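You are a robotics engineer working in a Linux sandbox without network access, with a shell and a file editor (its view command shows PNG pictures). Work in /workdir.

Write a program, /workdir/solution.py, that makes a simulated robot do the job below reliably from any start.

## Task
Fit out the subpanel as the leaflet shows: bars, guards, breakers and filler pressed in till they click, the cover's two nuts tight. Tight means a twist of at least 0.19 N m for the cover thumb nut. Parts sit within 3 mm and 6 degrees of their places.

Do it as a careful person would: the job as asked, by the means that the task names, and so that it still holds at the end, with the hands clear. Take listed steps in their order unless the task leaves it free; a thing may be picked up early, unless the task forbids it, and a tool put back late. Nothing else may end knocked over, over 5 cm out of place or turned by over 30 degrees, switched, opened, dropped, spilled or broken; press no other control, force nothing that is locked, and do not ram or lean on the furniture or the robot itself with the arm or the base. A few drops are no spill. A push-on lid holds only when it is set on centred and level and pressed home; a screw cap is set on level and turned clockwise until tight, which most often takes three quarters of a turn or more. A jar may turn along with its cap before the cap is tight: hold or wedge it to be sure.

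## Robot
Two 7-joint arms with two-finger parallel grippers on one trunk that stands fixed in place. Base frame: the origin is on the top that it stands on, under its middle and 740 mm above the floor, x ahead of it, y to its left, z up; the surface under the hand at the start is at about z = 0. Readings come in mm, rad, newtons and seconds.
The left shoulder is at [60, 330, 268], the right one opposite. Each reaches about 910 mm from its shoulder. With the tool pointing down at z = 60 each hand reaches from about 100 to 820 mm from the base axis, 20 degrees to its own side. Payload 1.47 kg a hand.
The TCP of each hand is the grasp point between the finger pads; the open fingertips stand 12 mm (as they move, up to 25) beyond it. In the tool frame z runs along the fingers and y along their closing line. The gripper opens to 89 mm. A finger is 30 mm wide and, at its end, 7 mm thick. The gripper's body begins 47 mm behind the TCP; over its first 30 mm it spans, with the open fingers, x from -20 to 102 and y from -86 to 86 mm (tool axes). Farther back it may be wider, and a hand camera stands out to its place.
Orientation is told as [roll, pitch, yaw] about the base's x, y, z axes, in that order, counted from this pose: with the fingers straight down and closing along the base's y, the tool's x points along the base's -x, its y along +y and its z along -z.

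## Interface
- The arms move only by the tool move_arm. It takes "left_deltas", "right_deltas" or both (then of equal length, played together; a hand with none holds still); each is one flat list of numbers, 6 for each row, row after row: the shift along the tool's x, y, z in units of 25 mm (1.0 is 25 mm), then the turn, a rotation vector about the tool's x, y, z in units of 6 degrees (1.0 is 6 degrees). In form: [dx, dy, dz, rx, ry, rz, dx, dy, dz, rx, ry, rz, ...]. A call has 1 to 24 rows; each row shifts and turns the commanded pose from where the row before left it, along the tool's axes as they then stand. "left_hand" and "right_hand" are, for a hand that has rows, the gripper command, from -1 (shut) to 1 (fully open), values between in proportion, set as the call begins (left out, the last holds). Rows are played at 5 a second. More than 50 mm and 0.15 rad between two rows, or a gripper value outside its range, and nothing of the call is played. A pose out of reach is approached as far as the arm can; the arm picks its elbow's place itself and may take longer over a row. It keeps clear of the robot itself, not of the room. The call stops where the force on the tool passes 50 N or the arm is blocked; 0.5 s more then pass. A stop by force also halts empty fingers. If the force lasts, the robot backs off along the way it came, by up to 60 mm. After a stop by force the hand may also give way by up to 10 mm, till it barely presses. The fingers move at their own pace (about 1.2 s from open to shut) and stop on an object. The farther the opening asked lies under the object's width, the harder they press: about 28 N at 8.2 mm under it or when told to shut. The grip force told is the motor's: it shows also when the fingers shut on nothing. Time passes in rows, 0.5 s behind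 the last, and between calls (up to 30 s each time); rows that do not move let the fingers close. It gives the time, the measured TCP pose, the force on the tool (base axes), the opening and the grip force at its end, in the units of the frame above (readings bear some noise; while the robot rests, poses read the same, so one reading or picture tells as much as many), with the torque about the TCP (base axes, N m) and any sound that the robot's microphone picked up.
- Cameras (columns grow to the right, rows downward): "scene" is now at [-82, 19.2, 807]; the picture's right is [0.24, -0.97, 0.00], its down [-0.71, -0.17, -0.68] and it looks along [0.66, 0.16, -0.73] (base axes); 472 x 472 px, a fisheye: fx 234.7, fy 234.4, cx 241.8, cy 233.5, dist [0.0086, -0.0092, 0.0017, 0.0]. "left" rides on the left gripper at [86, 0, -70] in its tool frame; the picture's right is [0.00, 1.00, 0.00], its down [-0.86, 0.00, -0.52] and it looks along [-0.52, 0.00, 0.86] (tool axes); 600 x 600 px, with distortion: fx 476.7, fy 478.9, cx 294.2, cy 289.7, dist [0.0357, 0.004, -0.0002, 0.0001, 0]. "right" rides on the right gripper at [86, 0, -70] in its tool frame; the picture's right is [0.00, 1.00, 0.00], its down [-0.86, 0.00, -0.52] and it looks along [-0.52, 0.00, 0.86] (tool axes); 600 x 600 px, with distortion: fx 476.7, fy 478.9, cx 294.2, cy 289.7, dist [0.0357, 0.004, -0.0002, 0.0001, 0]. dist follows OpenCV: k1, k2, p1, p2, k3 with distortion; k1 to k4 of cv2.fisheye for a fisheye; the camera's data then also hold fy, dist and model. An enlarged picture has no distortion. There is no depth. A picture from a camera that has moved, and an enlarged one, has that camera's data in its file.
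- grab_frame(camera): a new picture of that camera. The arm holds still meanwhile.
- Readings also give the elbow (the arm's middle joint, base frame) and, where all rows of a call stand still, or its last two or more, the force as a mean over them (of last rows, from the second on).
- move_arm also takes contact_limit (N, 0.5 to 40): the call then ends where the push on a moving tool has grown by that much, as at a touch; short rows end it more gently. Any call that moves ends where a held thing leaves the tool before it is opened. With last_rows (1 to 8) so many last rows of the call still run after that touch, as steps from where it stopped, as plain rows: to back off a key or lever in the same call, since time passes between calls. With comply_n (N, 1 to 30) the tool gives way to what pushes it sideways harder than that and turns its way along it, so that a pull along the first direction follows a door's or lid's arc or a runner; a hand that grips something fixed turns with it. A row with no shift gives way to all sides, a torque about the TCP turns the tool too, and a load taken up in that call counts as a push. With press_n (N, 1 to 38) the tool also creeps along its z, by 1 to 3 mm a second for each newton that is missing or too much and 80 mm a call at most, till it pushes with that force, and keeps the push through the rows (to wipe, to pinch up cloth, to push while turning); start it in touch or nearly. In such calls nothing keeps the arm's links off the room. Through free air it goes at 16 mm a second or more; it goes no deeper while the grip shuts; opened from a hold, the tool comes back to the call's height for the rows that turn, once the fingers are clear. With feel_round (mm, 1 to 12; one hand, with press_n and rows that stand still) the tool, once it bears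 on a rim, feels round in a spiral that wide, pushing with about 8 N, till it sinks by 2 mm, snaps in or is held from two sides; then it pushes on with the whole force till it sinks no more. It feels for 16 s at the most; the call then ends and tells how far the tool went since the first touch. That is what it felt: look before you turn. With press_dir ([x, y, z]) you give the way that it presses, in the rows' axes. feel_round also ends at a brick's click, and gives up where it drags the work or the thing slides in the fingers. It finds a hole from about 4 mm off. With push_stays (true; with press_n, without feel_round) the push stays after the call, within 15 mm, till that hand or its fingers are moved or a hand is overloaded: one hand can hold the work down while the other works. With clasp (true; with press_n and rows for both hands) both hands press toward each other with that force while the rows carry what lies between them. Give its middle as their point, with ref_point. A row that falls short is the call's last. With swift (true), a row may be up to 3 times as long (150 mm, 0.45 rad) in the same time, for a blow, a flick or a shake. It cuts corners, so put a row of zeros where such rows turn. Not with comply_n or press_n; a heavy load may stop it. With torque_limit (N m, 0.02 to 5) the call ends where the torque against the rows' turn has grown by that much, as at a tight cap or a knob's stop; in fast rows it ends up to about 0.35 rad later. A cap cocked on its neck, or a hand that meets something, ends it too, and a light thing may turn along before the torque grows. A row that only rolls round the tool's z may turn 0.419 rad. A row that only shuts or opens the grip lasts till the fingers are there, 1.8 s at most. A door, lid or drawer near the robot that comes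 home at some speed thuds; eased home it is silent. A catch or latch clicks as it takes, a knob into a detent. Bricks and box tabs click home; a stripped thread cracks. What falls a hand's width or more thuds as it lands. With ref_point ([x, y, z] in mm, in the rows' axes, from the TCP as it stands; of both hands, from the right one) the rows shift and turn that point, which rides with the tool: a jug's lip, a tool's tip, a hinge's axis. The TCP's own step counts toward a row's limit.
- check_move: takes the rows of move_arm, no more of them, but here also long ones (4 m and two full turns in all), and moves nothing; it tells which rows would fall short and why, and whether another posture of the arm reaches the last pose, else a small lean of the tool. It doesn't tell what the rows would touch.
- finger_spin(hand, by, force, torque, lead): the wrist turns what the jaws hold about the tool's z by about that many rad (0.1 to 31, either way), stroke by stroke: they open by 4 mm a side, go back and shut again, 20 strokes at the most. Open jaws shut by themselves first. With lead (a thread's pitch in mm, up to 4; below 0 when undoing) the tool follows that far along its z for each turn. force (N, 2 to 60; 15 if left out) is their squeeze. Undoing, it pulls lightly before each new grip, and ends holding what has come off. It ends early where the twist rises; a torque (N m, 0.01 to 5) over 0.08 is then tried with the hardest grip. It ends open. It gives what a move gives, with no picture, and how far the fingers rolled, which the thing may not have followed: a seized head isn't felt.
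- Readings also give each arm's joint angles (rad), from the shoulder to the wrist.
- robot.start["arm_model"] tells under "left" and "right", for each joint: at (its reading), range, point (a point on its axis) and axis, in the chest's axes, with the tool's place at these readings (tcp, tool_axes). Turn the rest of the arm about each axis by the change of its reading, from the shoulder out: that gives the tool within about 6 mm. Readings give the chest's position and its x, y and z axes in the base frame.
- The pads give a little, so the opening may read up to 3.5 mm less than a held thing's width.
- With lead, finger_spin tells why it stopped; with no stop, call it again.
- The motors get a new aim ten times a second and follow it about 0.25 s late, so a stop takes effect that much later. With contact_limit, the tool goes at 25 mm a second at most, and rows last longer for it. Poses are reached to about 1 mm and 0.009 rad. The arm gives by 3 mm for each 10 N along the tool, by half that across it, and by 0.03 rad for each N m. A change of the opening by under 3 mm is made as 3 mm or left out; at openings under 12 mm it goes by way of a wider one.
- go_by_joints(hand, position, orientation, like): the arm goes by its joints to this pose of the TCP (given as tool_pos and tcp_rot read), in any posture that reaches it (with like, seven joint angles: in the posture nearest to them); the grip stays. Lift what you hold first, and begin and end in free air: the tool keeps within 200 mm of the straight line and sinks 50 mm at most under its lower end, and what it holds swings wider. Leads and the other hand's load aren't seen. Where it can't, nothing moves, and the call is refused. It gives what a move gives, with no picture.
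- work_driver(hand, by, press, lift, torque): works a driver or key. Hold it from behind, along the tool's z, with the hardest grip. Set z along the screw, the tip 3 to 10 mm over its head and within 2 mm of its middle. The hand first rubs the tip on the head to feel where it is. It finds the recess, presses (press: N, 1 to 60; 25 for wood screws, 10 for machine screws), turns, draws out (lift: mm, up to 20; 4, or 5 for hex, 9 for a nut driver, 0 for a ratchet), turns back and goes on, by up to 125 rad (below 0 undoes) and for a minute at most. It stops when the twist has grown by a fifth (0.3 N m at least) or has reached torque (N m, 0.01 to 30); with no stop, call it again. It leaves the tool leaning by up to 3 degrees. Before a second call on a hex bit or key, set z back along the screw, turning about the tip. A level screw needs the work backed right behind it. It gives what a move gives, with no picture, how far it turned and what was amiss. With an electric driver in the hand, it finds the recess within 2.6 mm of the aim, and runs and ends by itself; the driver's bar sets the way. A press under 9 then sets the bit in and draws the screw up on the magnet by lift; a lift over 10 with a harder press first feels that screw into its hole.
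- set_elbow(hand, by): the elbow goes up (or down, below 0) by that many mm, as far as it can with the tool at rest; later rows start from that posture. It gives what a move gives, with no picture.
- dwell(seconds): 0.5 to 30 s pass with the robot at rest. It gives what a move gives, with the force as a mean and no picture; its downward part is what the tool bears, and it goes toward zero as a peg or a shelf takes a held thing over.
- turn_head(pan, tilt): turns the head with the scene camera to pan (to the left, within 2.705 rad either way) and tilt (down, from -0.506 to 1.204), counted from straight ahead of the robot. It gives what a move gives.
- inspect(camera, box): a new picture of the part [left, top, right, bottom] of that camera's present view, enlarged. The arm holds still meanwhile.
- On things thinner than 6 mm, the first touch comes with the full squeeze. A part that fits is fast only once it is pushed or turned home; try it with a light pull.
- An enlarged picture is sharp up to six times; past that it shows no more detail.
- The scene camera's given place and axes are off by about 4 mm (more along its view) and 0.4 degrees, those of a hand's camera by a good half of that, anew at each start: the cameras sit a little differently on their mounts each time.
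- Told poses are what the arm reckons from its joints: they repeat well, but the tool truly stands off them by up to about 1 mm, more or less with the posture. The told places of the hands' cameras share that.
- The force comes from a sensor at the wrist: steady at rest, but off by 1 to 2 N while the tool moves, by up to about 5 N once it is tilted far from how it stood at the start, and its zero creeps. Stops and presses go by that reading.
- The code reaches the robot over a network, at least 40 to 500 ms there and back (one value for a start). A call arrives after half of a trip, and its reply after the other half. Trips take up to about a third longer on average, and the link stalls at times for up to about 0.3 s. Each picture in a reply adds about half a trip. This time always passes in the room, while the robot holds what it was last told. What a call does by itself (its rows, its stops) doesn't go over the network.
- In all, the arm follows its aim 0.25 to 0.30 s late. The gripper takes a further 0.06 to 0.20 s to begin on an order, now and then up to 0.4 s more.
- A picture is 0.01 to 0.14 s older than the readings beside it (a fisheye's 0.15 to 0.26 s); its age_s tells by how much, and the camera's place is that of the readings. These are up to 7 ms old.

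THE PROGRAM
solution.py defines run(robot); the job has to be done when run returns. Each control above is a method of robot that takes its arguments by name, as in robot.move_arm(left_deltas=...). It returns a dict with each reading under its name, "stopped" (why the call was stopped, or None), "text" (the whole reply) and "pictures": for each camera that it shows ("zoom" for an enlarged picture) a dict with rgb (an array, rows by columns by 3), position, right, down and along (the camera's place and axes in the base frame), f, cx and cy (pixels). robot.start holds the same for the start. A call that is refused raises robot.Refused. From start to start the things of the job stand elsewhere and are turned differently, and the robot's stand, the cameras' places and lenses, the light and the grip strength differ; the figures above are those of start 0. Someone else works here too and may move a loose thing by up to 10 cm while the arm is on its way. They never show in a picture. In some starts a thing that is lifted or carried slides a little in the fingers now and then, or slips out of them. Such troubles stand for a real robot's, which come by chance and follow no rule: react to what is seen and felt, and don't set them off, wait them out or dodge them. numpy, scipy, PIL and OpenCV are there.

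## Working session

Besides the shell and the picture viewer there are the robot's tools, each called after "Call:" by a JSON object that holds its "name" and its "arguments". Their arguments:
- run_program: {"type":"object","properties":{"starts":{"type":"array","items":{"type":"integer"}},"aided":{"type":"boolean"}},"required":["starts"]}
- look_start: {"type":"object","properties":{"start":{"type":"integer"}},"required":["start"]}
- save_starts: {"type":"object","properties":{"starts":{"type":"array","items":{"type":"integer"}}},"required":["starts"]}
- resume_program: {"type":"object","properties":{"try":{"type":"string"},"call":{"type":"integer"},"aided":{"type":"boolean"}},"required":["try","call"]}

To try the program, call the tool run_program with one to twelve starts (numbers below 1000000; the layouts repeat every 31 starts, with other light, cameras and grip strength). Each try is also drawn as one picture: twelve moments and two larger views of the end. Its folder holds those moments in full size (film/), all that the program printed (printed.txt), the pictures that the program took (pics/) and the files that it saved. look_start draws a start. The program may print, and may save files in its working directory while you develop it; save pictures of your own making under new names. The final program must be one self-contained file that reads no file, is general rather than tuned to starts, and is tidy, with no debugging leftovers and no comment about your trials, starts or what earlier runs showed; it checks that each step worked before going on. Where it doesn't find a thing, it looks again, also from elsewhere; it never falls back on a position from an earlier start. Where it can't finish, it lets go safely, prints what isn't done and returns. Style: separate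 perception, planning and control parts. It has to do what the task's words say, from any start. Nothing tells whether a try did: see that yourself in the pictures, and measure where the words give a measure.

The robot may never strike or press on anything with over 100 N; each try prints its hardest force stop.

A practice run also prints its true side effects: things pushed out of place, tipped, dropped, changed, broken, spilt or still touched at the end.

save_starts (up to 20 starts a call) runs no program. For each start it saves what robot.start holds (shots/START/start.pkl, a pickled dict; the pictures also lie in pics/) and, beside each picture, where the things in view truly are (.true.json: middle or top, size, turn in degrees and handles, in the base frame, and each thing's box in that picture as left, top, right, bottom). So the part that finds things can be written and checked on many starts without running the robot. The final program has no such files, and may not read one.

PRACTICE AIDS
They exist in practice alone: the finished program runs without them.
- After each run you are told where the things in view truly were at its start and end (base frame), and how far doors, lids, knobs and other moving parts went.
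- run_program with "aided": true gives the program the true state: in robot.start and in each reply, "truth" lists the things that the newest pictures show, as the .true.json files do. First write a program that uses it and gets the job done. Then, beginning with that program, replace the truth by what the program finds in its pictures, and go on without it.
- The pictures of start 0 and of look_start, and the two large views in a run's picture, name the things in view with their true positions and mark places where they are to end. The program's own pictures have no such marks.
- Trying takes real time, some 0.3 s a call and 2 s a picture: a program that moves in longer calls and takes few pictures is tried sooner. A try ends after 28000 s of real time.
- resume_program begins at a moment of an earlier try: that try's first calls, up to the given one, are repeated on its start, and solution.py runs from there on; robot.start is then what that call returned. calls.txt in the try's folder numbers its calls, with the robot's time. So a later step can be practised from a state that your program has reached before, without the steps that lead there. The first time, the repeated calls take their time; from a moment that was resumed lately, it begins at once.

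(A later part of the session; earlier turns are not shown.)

```bash
cd /workdir; cat src/c_matching.py; cat dev/t_plan.py dev/t_why.py dev/exp7.py dev/exp8.py dev/lib.py dev/build.py dev/ed.py dev/lg.sh
```

```text
# =============================================================================
# Perception, part 1: pictures, and matching shapes to their edges
# =============================================================================


def fill(image, points, value=1):
    """Paints the convex hull of these points."""
    cv2.fillConvexPoly(image, cv2.convexHull(np.rint(np.clip(points, -3e4, 3e4) * 8).astype(np.int32)), value, shift=3)


def widen(image, by):
    """Spreads the highest values of an image by so many pixels; below 0, the lowest."""
    size = 2 * round(abs(by)) + 1
    disc = cv2.getStructuringElement(cv2.MORPH_ELLIPSE, (size, size))
    return (cv2.dilate if by > 0 else cv2.erode)(image.astype(np.uint8) if image.dtype == bool else image, disc)


class View:
    """An undistorted picture of a hand's camera; mount is the camera's true pose, counted from the told one."""

    def __init__(self, picture, camera="", mount=np.eye(4), blockers=()):
        self.camera, self.rgb, self.f = camera, np.asarray(picture["rgb"]), picture["f"]
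        self.centre = np.array([picture["cx"], picture["cy"]])
        self.size = len(self.rgb[0]), len(self.rgb)
        axes = np.array([picture["right"], picture["down"], picture["along"]]).T
        self.told = pose(picture["position"], Rotation.from_matrix(axes).as_matrix())
        self.pose, self.tool = self.told @ mount, self.told @ inverse(CAMERA)
        self.blockers = list(blockers)  # (shape, pose) of known things that may hide others
        self.tone = cv2.GaussianBlur(np.sqrt(self.rgb.astype(np.float32) / 255), (0, 0), 0.7)

    def pixels(self, points):
        """Pixels of points in the camera's frame."""
        return points[..., :2] / np.maximum(points[..., 2:], 1.0) * self.f + self.centre

    def project(self, points):
        return self.pixels(apply(inverse(self.pose), points))

    def ground(self, pixels, height=0.0):
        """Where the rays of these pixels meet a level plane."""
        rays = (np.asarray(pixels, float) - self.centre) / self.f
        rays = np.concatenate([rays, np.ones_like(rays[..., :1])], -1) @ self.pose[:3, :3].T
        return self.pose[:3, 3] + rays * (height - self.pose[2, 3]) / np.minimum(rays[..., 2:], -0.02)

    def inside(self, pixels, margin=2):
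        return ((pixels > margin) & (pixels < np.subtract(self.size, 1 + margin))).all(-1)

    def blocked(self, points, own=None):
        """Which points lie behind the known things; own: the (shape, pose) that they belong to."""
        hidden = np.zeros(len(points), bool)
        for shape, T in self.blockers:
            if not (own and shape is own[0] and norm(T[:3, 3] - own[1][:3, 3]) < (15 if shape.high[0] < 100 else 100)):
                back = inverse(T)
                hidden |= shape.hides(apply(back, self.pose[:3, 3]), apply(back, points), 0.3)
        return hidden

    def outline(self, solids, T, grow=0):
        """The pixels that these solids cover, and so many more all round."""
        mask = np.zeros(self.size[::-1], np.uint8)
        for solid in solids:
            corners = apply(inverse(self.pose) @ T, solid)
            ahead, behind = corners[corners[:, 2] >= 20], corners[corners[:, 2] < 20]
            cuts = behind + (ahead[:, None] - behind) * (20 - behind[:, 2:]) / (ahead[:, None, 2:] - behind[:, 2:])
            if len(ahead):
                fill(mask, self.pixels(np.vstack([ahead, cuts.reshape(-1, 3)])))
        return widen(mask, grow) > 0

    def sample(self, pixels, image=None):
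        image = self.tone if image is None else image
        rows = pixels.reshape(len(pixels), -1, 2).astype(np.float32)
        values = cv2.remap(image, rows, None, cv2.INTER_LINEAR, borderMode=cv2.BORDER_REPLICATE)
        return values.reshape(pixels.shape[:-1] + image.shape[2:])


class Edges:
    """The picture's edges that run beside the visible edge pieces of a shape."""

    def __init__(self, view, shape, T, reach):
        """T is the shape's pose in the camera's frame; reach is how far to look, in mm."""
        index = shape.visible(inverse(T)[:3, 3])
        middle, half = apply(T, shape.middle[index]), shape.half[index] @ T[:3, :3].T
        at = view.pixels(middle)
        run = view.pixels(middle + 0.8 * half) - at
        keep = view.inside(at, 4) & (middle[:, 2] > 30) & (norm(run) > 1.0)
        keep[keep] = ~view.blocked(apply(view.pose, middle[keep]), (shape, view.pose @ T))
        self.view, self.index, self.points = view, index[keep], shape.middle[index[keep]]
        self.at, self.across = at[keep], unit(run[keep])[:, ::-1] * (1, -1)
        self.pixel = middle[keep, 2] / view.f  # mm for each pixel
        self.weight = np.minimum(1, norm(run[keep]) * self.pixel / 2.5)
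        self.offset, self.strength = np.zeros((2, len(self.at), 1))
        if len(self.at):
            self._find_peaks(run[keep], reach)

    def _find_peaks(self, run, reach):
        count = int(np.clip(2 * reach / np.median(self.pixel), 8, 160))
        steps = np.arange(-count - 2, count + 3) / 2
        along = np.linspace(-1, 1, 7)[:, None] * run[:, None, None]
        profile = self.view.sample(self.at[:, None, None] + steps[:, None, None] * self.across[:, None, None] + along)
        profile = profile.mean(2)
        slope = norm(profile[:, 2:] - profile[:, :-2])
        before, here, after = slope[:, :-2], slope[:, 1:-1], slope[:, 2:]
        peak = (here > before) & (here >= after)
        offset = steps[2:-2] + 0.25 * (after - before) / np.maximum(2 * here - before - after, 1e-6)
        strength = np.where(peak, here ** 2 / (here ** 2 + 0.015 ** 2), 0) * (0.75 + 0.25 * here / (here + 0.05))
        best = np.argsort(-strength, axis=1)[:, :4 + count // 8]
        self.offset = np.take_along_axis(np.where(peak, offset, 0), best, 1) * self.pixel[:, None]
        self.strength = np.take_along_axis(strength, best, 1)

    def moved(self, T):
        """How far each piece moves across itself, in mm, if the shape has this pose instead."""
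        return ((self.view.pixels(apply(T, self.points)) - self.at) * self.across).sum(1) * self.pixel

    def likeness(self, moved, blur):
        """For pieces moved by so much: how well they lie on each of the edges found."""
        width = np.hypot(blur, 0.55 * self.pixel).reshape((-1,) + (1,) * moved.ndim)
        spread = (len(self.at),) + (1,) * (moved.ndim - 1) + (self.offset.shape[1],)
        gap = (moved[..., None] - self.offset.reshape(spread)) / width
        return self.strength.reshape(spread) * np.exp(-0.5 * gap ** 2)


class Match:
    """Finds the numbers x for which shapes lie best on the edges of pictures.

    Each term is (view, shape, place); place(x) is the shape's pose in that view's camera.
    """

    def __init__(self, terms, spread, start=None):
        self.terms, self.spread = terms, np.asarray(spread, float)
        self.x = np.zeros(len(spread)) if start is None else np.array(start, float)
        self.support = self.seen = 0.0
        self.doubt = self.spread.copy()

    def _measure(self, reach):
        self.edges = [Edges(view, shape, place(self.x), reach) for view, shape, place in self.terms]
        steps = np.diag(self.spread * 1e-3)
        self.slopes = [np.stack([e.moved(place(self.x + step)) * 1e3 for step in steps], 1)
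                       for e, (_, _, place) in zip(self.edges, self.terms)]
        return sum(len(e.at) for e in self.edges) >= 4

    def search(self, reach, tries=1500):
        """Look for the best fit among all that move the edges by up to about reach mm."""
        if not self._measure(reach):
            return self
        rng = np.random.default_rng(0)
        slopes = np.vstack(self.slopes)
        values, axes = np.linalg.eigh(slopes.T @ slopes / len(slopes))
        scale = np.sqrt(np.maximum(values, 1e-9))
        grid = np.linspace(-reach, reach, 161)
        rows = np.arange(len(slopes))[:, None]
        best, width = np.zeros((1, len(self.x))), reach / 2.5
        while width > 0.15:
            table = np.vstack([e.weight[:, None] * e.likeness(np.tile(grid, (len(e.at), 1)), 0.15 + width / 4).max(2)
                               for e in self.edges])
            table[:, (0, -1)] = 0
            jitter = rng.standard_normal((tries, len(self.x))) * np.minimum(1, width / scale)
            trials = np.vstack([best, best[np.arange(tries) % len(best)] + jitter @ axes.T])
            cells = np.clip(np.rint((slopes @ trials.T / reach + 1) * 80), 0, 160).astype(int)
            score = table[rows, cells].mean(0) - 0.002 * ((trials + self.x / self.spread) ** 2).sum(1)
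            best, width = trials[np.argsort(-score)[:40]], width * 0.6
        self.x = self.x + best[0] * self.spread
        return self

    def refine(self, blurs=(0.5, 0.3, 0.15)):
        """Settle on the nearest edges; support then tells what share of the pieces lie on one."""
        for blur in blurs:
            if not self._measure(4 * blur + 1):
                self.support = self.seen = 0.0
                return self
            step = np.zeros(len(self.x))
            for _ in range(6):
                normal, pull = np.eye(len(step)), -self.x / self.spread
                for e, slopes in zip(self.edges, self.slopes):
                    like = e.likeness(slopes @ step, blur)
                    like *= (e.weight / (like.sum(1) + 0.1) / (0.3 ** 2 + e.pixel ** 2))[:, None]
                    normal += slopes.T @ (slopes * like.sum(1)[:, None])
                    pull = pull + slopes.T @ (like * e.offset).sum(1)
                step = np.linalg.solve(normal, pull)
            self.x = self.x + step * self.spread
        self.doubt = np.sqrt(np.diag(np.linalg.inv(normal))) * self.spread
        self.fits = [e.likeness(slopes @ step, 0.3).max(1, initial=0) for e, slopes in zip(self.edges, self.slopes)]
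        self.seen = sum(e.weight.sum() for e in self.edges)
        self.support = sum(e.weight @ fit for e, fit in zip(self.edges, self.fits)) / self.seen
        return self

import sys; sys.path.insert(0,'/workdir/dev')
from lib import *
def simulate(w,P,steps):
    out=[]
    for step in steps:
        c=w.of_kind(step.kind)
        if not c: out.append('no '+step.name); continue
        th=min(c,key=lambda t:norm(t.middle-w.box.middle)); t0=time.process_time(); d=[]; at=th.middle
        for _ in range(5):
            m=next(P.moves(th,step),None)
            if m is None: d.append('FAIL(%d,%d r%d)'%(*th.middle[:2],th.kind.rest_of(th.pose))); break
            if m.final: d.append('F' if m.side=='left' else 'Fr'); break
            d.append('%s%d:%.0f>%.0f/w%.0f'%('' if m.side=='left' else 'R',th.kind.rest_of(m.goal),lean(th.pose@m.grip.tool),lean(m.goal@m.grip.tool),m.grip.width)); th.pose=m.goal
        th.pose=w.box.pose@step.seat; th.loose=False; w.clear|=(norm(CELLS-at[:2])<th.kind.radius*(0.8 if th.kind is COVER else 1))&w.table
        dt=time.process_time()-t0
        if d!=['F'] or dt>3: out.append(step.kind.name[:3]+'['+' '.join(d)+']'+('%.0fs'%dt if dt>3 else ''))
    return out
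if __name__=='__main__':
  for f in sys.argv[1:]:
    w,P,steps,_=load_state(f); print(f.split('/')[-2],*simulate(w,P,steps),flush=True)
import sys; sys.path.insert(0,'/workdir/dev')
from lib import *
def why(path,at):
    w,P,steps,_=load_state(path); th=min([t for t in w.things if t.loose],key=lambda t:norm(t.middle[:2]-at)); kind,T=th.kind,th.pose
    order=[s.kind for s in steps]; w.things[:]=[t for t in w.things if t is th or not t.loose or order.index(t.kind)>=order.index(kind)]
    R=Relief(w,th); tools,widths,firm,fam=all_grips(kind); a=T[2]@tools
    keep=np.nonzero((a[:,2]<0.01)&(np.abs(a[:,1])<0.1))[0]; keep=keep[lowest_point(T,tools[keep],widths[keep])>2.5]
    print(path.split('/')[1],kind.name,th.middle,'r foot %.0f'%norm(th.middle[:2]-(60,330)),'box',w.box.pose[:2,3]); out={}
    for n in np.unique(fam[keep]):
        k=keep[fam[keep]==n]; k=k[np.unique(np.floor(tools[k,:3,3]/5),axis=0,return_index=True)[1]]; wd=float(widths[k[0]]); G=T@tools[k].astype(float)
        ok=R.room(G,(wd,min(89,wd+8)),2)>0; c='.'
        if ok.any():
            G=G[ok][np.argsort(-firm[k][ok])]; G=G[::1+len(G)//12]; G[:,:3,:3]=Rotation.from_matrix(G[:,:3,:3]).as_matrix(); c='f' if not P.clear_of_feet(G).any() else 'k'
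            l,r=[np.isfinite(P.reach(s,G,R)[1]).any() for s in ('left','right')]; c='B' if l and r else 'L' if l else 'R' if r else c
        g=T@tools[k[0]]; out.setdefault((wd,round(heading(g[:3,1])/DEG)),{})[round(lean(g)/7.5)]=c
    for key,v in sorted(out.items()):
        s=''.join(v.get(i,' ') for i in range(-12,13))
        if set(s)-set(' .'): print('   w%.0f y%4d'%key,s[:12]+'|'+s[12]+'|'+s[13:])
if __name__=='__main__':
    for a in sys.argv[1:]:
        s,x,y=a.split(','); why(glob.glob(f'runs/02[3-9]_start{s}/s0.pkl')[-1],np.array([float(x),float(y)]))
NAMES={'neutral bar':NEUTRAL_BAR,'ground bar':GROUND_BAR,'lug guard':GUARD,'main breaker':MAIN,'blue-handled breaker':BLUE,'red-handled breaker':RED,'ground fault breaker':FAULT,'filler plate':FILLER,'cover thumb nut':NUT,'subpanel cover':COVER}
def work(job):
    w=job.world; out=[]; used=[]
    for o in _G.get('all',{}).values():
        if o['name'] not in NAMES: continue
        c=np.array(o['centre']); th=min(w.things,key=lambda t:norm(t.middle[:2]-c[:2])); e=th.middle-c
        if norm(e[:2])>30: out.append('MISS %s %s'%(o['name'],c)); continue
        used.append(th)
        if th.kind is not NAMES[o['name']] or abs(e[2])>1.2 or norm(e)>5: out.append('BAD %s as %s %s'%(o['name'],th.kind.name,e))
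    out+=['EXTRA %s %s'%(t.kind.name,t.middle) for t in w.things if t.loose and t not in used]
    SAY('CHECK',len(used),out); job.todo.clear; pickle.dump(state(job,_G['robot']),open('s0.pkl','wb'))
Job.work=work
Job.leave=lambda s:None
import re
def probe(arm,T0,way,n=18,step=10):
    rows=arm._rows(T0,400,0.7); k=len(rows); n=min(n,24-k)
    rows+=[[*(T0[:3,:3].T@way*step/25),0,0,0]]*n
    t=_G['robot']._r.check_move(**{arm.side+'_deltas':np.ravel(rows).tolist()})['text']
    m=re.search(r'row (\d+): ([^;]*); short by ([\d.]+)',t)
    if not m: return n*step,'ok'
    return (int(m[1])-k)*step-float(m[3]),m[2].replace("the arm would meet ","").replace(" at its end (1 is at the shoulder)","").replace("joint ","j").replace("the robot's ","")[:9]
def leaned(yaw,toward,by): return turn((-math.sin(toward),math.cos(toward),0),by)@hanging((0,0,0),yaw)
def prepare(job):
    B=job.body; L,R=B.arms['left'],B.arms['right']; F=np.array([60,330,0.])
    def go(arm,T):
        j=job.planner.reach(arm.side,T,Relief(job.world),20)[0][0]; arm.swing(T,j)
    for a in (L,R): a.rise(max(0,400-a.aim[2,3]))
    for head,dist,z in ((90,500,380),(135,500,380),(168,500,380),(55,600,380),(90,720,300)):
        h=head*DEG; go(L,hanging(F+(dist*math.cos(h),dist*math.sin(h),z),h)); SAY('PARK',head,dist,L.joints)
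        for yaw in (0,-90,90):
            go(R,hanging((380,100,380),yaw*DEG)); out=[]
            for th in (-20,10,45):
                u=np.array([math.cos(th*DEG),math.sin(th*DEG),0])
                for toward,by in ((0,0),(0,12),(-90,25)):
                    d,why=probe(R,pose(F+250*u+(0,0,30))@leaned(yaw*DEG,toward*DEG,by*DEG),-u); out.append('%.0f%s'%(250-d,why[:4]))
                out.append('|')
            SAY(' cam',yaw,*out)
    go(R,B.parking('right')); go(L,hanging((380,500,380),0))
    for yaw in (0,45,90,-45,-90):
        go(L,hanging((360,330,380),yaw*DEG)); out=[]
        for toward,by in ((0,0),(0,10),(0,20),(90,20),(-90,20),(90,35),(-90,35),(45,25),(-45,25)):
            d,why=probe(L,pose(F+(250,0,30))@leaned(yaw*DEG,toward*DEG,by*DEG),-X); out.append('%.0f%s'%(250-d,why[:6]))
        SAY('own cam',yaw,*out)
    job.todo=[]
Job.prepare=prepare
Job.leave=lambda s:None
import glob,pickle,sys,os,time
sys.path.insert(0,'/workdir/dev')
def load_src(g,upto='z'):
    for f in sorted(glob.glob('/workdir/src/*.py')):
        if os.path.basename(f)[0]<=upto: exec(compile(open(f).read(),f,'exec'),g)
load_src(globals(),os.environ.get('UPTO','z'))
np.set_printoptions(precision=2,suppress=True,linewidth=200)
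def pk(path): return pickle.load(open(path,'rb'))[0]
def overlay(view,items,scale=1,gamma=0.7,crop=None,img=None):
    """items: (shape, shape->camera pose[,colour])"""
    im=(255*(view.rgb/255.)**gamma).astype('uint8') if img is None else img
    im=cv2.resize(im,None,fx=scale,fy=scale,interpolation=cv2.INTER_CUBIC)
    for it in items:
        sh,T=it[:2]; col=it[2] if len(it)>2 else (0,255,255)
        i=sh.visible(inverse(T)[:3,3])
        i=i[~view.blocked(apply(view.pose@T,sh.middle[i]))]
        a=(view.pixels(apply(T,sh.middle[i]-0.55*sh.half[i]))+.5)*scale-.5; b=(view.pixels(apply(T,sh.middle[i]+0.55*sh.half[i]))+.5)*scale-.5
        for p,q in zip(a,b):
            if max(abs(p).max(),abs(q).max())<2e4: cv2.line(im,tuple((p*16).astype(int)),tuple((q*16).astype(int)),col,1,cv2.LINE_AA,4)
    if crop is not None:
        x0,y0,x1,y1=[int(max(0,v*scale)) for v in crop]; im=im[y0:y1,x0:x1]
    return im
def sheet(ims,out='/tmp/m.png',cols=3,size=None):
    from PIL import Image
    size=size or max(max(i.shape[:2]) for i in ims)
    W=Image.new('RGB',(size*min(cols,len(ims)),size*((len(ims)+cols-1)//cols)))
    for k,a in enumerate(ims):
        if a.size==0: continue
        im=Image.fromarray(np.ascontiguousarray(a)); s=size/max(im.size)
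        if abs(s-1)>1e-3: im=im.resize((max(1,int(im.size[0]*s)),max(1,int(im.size[1]*s))),Image.LANCZOS)
        W.paste(im,(size*(k%cols),size*(k//cols)))
    W.save(out)
def text(im,s,y=12):
    im=np.ascontiguousarray(im); cv2.putText(im,s,(3,y),0,0.42,(0,0,0),3); cv2.putText(im,s,(3,y),0,0.42,(255,255,0),1); return im
def edge_offsets(match,shape,names=None,minn=3):
    """per model edge, the 3d displacement which the pictures ask for"""
    rows={}
    for e,(view,sh,place) in zip(match.edges,match.terms):
        if sh is not shape or not len(e.at): continue
        T=place(match.x); J=np.stack([(e.moved(T@pose(a*0.01))-e.moved(T))*100 for a in np.eye(3)],1)
        like=e.likeness(e.moved(T),0.5); k=like.argmax(1)
        for i in range(len(k)):
            if like[i,k[i]]>0.1: rows.setdefault(int(sh.edge[e.index[i],0]),[]).append((J[i],e.offset[i,k[i]]-e.moved(T)[i],1/(0.1+e.pixel[i])))
    for n,r in sorted(rows.items()):
        if len(r)<minn: continue
        J=np.array([a[0] for a in r]);o=np.array([a[1] for a in r]);w=np.array([a[2] for a in r])
        ww=w.copy()
        for _ in range(8):
            d=np.linalg.solve((J*ww[:,None]**2).T@J+np.eye(3)*1.0,(J*ww[:,None]**2).T@o); ww=w/np.sqrt(1+((J@d-o)/0.15)**2)
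        m=shape.edge[:,0]==n; mid=shape.middle[m].mean(0); ax=np.abs(shape.half[m][0]).argmax()
        print('xyz'[ax],'mid',mid,'len %.0f'%(2*norm(shape.half[m]).sum()),'n',len(r),'d',d,'rms %.2f'%np.median(np.abs(J@d-o)))
KINDS={k.name:k for k in PARTS+[BOX,COVER,LEAFLET,COLUMN,MAST]}
def load_state(path):
    d=pickle.load(open(path,'rb')); w=World([Thing(KINDS[n],T,l) for n,T,l,_ in d['things']]); w.fitted=[t for t,e in zip(w.things,d['things']) if e[3]]; w.box=[t for t in w.things if t.kind is BOX][0]
    w.clear,w.strange,w.table=[np.unpackbits(m).reshape(w.clear.shape)>0 for m in d['maps']]; w.mats=d['mats']
    P=Planner(d['start'],w); P.refused=d['refused']; return w,P,leaflet_steps()[-d['todo']:],d
def draw_world(w):
    im=np.zeros(w.clear.shape+(3,),np.uint8); im[w.table]=(70,70,70); im[w.clear]=(60,120,60); im[w.strange]=(255,0,0)
    for th in w.things:
        for so in th.kind.shape.solids: stamp(im,apply(th.pose,so),(255,255,0) if th.loose else (150,150,255))
    return im[::-1,::-1].copy()
def load_view(path):
    d=pickle.load(open(path,'rb')); T=d['told']
    v=View(dict(rgb=cv2.imdecode(d['png'],1),f=d['f'],cx=d['centre'][0],cy=d['centre'][1],right=T[:3,0],down=T[:3,1],along=T[:3,2],position=T[:3,3]),d['camera'],inverse(T)@d['pose'])
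    v.blockers=[(finger_shape(round(d['width'])),v.tool)]+[(KINDS[n].shape,T) for n,T,l in d['things'] if not l]
    return v,d
def lean(T): return math.degrees(math.atan2(T[2,0],-T[2,2]))
def crop_on(v,kind,T,margin=8,items=None,size=400):
    px=v.project(apply(T,kind.shape.corners)); c=(px.min(0)+px.max(0))/2; h=(px.max(0)-px.min(0)).max()/2+margin
    return overlay(v,[(kind.shape,inverse(v.pose)@T)] if items is None else items,size/2/h,crop=(*(c-h),*(c+h)))
def dump_pose(v,d): return d['T'] if 'T' in d else v.tool@d['held']
"""build.py [final | dev [state.pkl] [extra.py]]"""
import sys,glob,zlib,base64,ast
s=''.join(open(f).read() for f in sorted(glob.glob('/workdir/src/*.py')))
if sys.argv[1]!='final':
    s+=open('/workdir/dev/hook.py').read()
    for a in sys.argv[2:]:
        s+='\nRESUME=%r\n'%base64.b64encode(zlib.compress(open(a,'rb').read())).decode() if a.endswith('.pkl') else open(a).read()
ast.parse(s); open('/workdir/solution.py','w').write(s)
def sub(f,a,b):
    f=f if '/' in f else [x for x in __import__('glob').glob('/workdir/src/*.py') if x.split('/')[-1].startswith(f)][0]
    s=open(f).read(); assert s.count(a)==1,(f,s.count(a),a); open(f,'w').write(s.replace(a,b))
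def between(f,a,z,b):
    """replaces from a up to (not including) z; z None: to the end"""
    f=f if '/' in f else [x for x in __import__('glob').glob('/workdir/src/*.py') if x.split('/')[-1].startswith(f)][0]
    s=open(f).read(); assert s.count(a)==1,(f,s.count(a),a); i=s.index(a); j=len(s) if z is None else s.index(z,i+len(a)); open(f,'w').write(s[:i]+b+s[j:])
#!/bin/bash
# lg.sh run [pattern]: compact log
grep -v "contact_limit': 8\|_hand': " runs/$1/log.txt | sed 's/stopped in row \([0-9]*\) (left hand): the force on the tool changed.*/TOUCH/; s/move_arm //; s/  */ /g' | grep -E "${2:-.}" | cut -c1-${3:-260}
```

```bash
cd /workdir; python3 dev/build.py dev dev/exp7.py; cat runs/024_start1/printed.txt | head -30; grep -h "check \|REFUSED" runs/02*/log.txt | cut -c1-260 | sed 's/^\[[^]]*\]//' | sort | uniq -c | sort -rn | head -20
```

```text
PARK 90 500 [-1.4   0.1  -0.18  1.49  0.02  1.55 -0.02]
 cam 0 174the  134the  107body | 290the  329the  154the  | 482the  506the  331the  |
 cam -90 174the  144body 139body | 290the  329the  174body | 482the  506the  341the  |
 cam 90 174the  144body 139body | 289the  329the  174body | 482the  506the  331the  |
PARK 135 500 [-2.29  0.1  -0.07  1.49  0.01  1.56 -0.  ]
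 cam 0 127body 112body 107body | 290the  329the  130body | 482the  506the  320the  |
 cam -90 157body 144body 139body | 290the  329the  174body | 482the  506the  320the  |
 cam 90 156body 144body 139body | 289the  329the  174body | 482the  506the  320the  |
PARK 168 500 [-2.8   0.1  -0.14  1.49  0.02  1.56 -0.01]
 cam 0 127body 112body 107body | 290the  329the  130body | 482the  506the  320the  |
 cam -90 157body 144body 139body | 290the  329the  174body | 482the  506the  320the  |
 cam 90 156body 144body 139body | 289the  329the  174body | 482the  506the  320the  |
PARK 55 600 [-0.97  0.57  0.02  0.81 -0.01  1.76  0.01]
 cam 0 181the  140the  107the  | 290the  329the  160the  | 482the  506the  331the  |
 cam -90 181the  144body 139body | 290the  329the  174body | 482the  506the  354the  |
 cam 90 181the  144body 139body | 289the  329the  174body | 482the  506the  331the  |
Stopped: the robot refused a move: it found no way there; nothing moved
left 14 calls 20 clock 67.8 real 374
      3    REFUSED go_by_joints it found no way there; nothing moved
      1    check right hand would fall short: row 5, 6, 7, 8, 9, 10, 11 (row 5: the arm would meet the robot's body; short by 58.0 mm and 0.157 rad; another posture of the arm reaches the last pose)
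      1    check left hand would fall short: row 6, 7 (row 6: joint 7 at its end (1 is at the shoulder); short by 6.0 mm and 0.349 rad; another posture of the arm reaches the last pose)
      1    check left hand would fall short: row 4, 5, 6 (row 4: joint 7 at its end (1 is at the shoulder); short by 56.0 mm and 0.332 rad; another posture of the arm reaches the last pose)
      1    check left hand would fall short: row 4, 5 (row 4: the arm is stretched; short by 73.0 mm and 0.122 rad; no clear posture reaches the last pose from here; it does with the tool turned by [0.524, 0.0, 0.0] r
      1    check left hand would fall short: row 3, 4, 5 (row 3: joint 2, 7 at its end (1 is at the shoulder); short by 51.0 mm and 0.227 rad; another posture of the arm reaches the last pose)
      1    check left hand would fall short: row 3, 4 (row 3: joint 7 at its end (1 is at the shoulder); short by 24.0 mm and 0.14 rad; another posture of the arm reaches the last pose)
      1    REFUSED go_by_joints it found no way there; nothing moved {'position': array([595.22, 364.23, 184.78]), 'like': array([-0.07,  0.01, -0.01,  2.44, -0.19,  0.09, -0.51])} [array([-0.01,  0.03, -0.01,  2.88, -0.36, -0.83,  0.1 ])]
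      1    REFUSED go_by_joints it found no way there; nothing moved {'position': array([594.89, 359.76, 184.26]), 'like': array([-0.08,  0.01,  0.01,  2.44, -0.16,  0.09, -0.53])} [array([-0.03,  0.02,  0.02,  2.88, -0.33, -0.82,  0.08])]
      1    REFUSED go_by_joints it found no way there; nothing moved {'position': array([592.95, 403.42, 185.51]), 'like': array([-0.15,  0.02, -0.01,  2.43, -0.23,  0.09, -0.47])} [array([-0.06,  0.02, -0.02,  2.87, -0.46, -0.82,  0.12])]
      1    REFUSED go_by_joints it found no way there; nothing moved {'position': array([505.19, 460.44,  95.05]), 'like': array([-0.22,  0.06,  0.  ,  2.6 ,  0.53,  0.06, -1.08])} [array([-0.06,  0.02,  0.01,  2.88, -0.41, -0.82,  0.11])]
      1    REFUSED go_by_joints it found no way there; nothing moved {'position': array([251.05, 312.47, 138.46]), 'like': array([ 1.28,  0.8 ,  0.  ,  1.14, -0.  ,  1.21,  0.85])} [array([ 0.59,  0.  ,  0.69,  2.  , -0.  ,  1.  ,  0.85])]
      1    REFUSED go_by_joints it found no way there; nothing moved {'position': array([250.85, 312.46, 138.46]), 'like': array([ 1.28,  0.8 ,  0.  ,  1.14, -0.  ,  1.21,  1.37])} [array([ 0.81, -0.  ,  0.47,  2.  ,  0.  ,  1.  ,  1.37])]
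      1    REFUSED go_by_joints it found no way there; nothing moved {'position': array([250.51, 311.38, 158.46]), 'like': array([ 1.28,  0.78,  0.  ,  1.11, -0.  ,  1.25,  0.85])} [array([ 0.55,  0.  ,  0.74,  2.  , -0.  ,  1.  ,  0.84])]
      1    REFUSED go_by_joints it found no way there; nothing moved {'position': array([249.32, 313.09, 138.46]), 'like': array([ 1.28,  0.8 ,  0.  ,  1.13, -0.  ,  1.21,  0.24])} [array([ 0.56,  0.25,  0.03,  1.57, -0.01,  1.11,  0.18])]
      1    REFUSED go_by_joints it found no way there; nothing moved {'position': array([246.25, 310.46, 118.46]), 'like': array([ 1.29,  0.8 ,  0.  ,  1.19, -0.  ,  1.15, -0.46])} [array([ 0.57,  0.25,  0.02,  1.6 , -0.01,  1.08, -0.34])]
      1    REFUSED go_by_joints it found no way there; nothing moved {'position': array([246.25, 310.46,  98.46]), 'like': array([ 1.29,  0.82,  0.  ,  1.22, -0.  ,  1.11, -0.46])} [array([ 0.67, -0.03,  0.01,  2.01,  0.01,  1.16,  0.67])]
      1    REFUSED go_by_joints it found no way there; nothing moved {'position': array([184.76, 368.78, 275.43]), 'like': array([-0.94, -0.96, -0.02,  2.64,  0.31,  1.9 , -2.48])} [array([ 0.2 , -0.96, -0.03,  2.65,  0.33,  1.86, -2.4 ])]
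      1    REFUSED go_by_joints it found no way there; nothing moved {'position': array([  60., 1050.,  300.]), 'like': array([-1.53,  0.96, -0.22,  0.46,  0.19,  1.71, -0.05])} [array([-0.97,  0.57,  0.02,  0.81, -0.01,  1.76,  0.01])]
```

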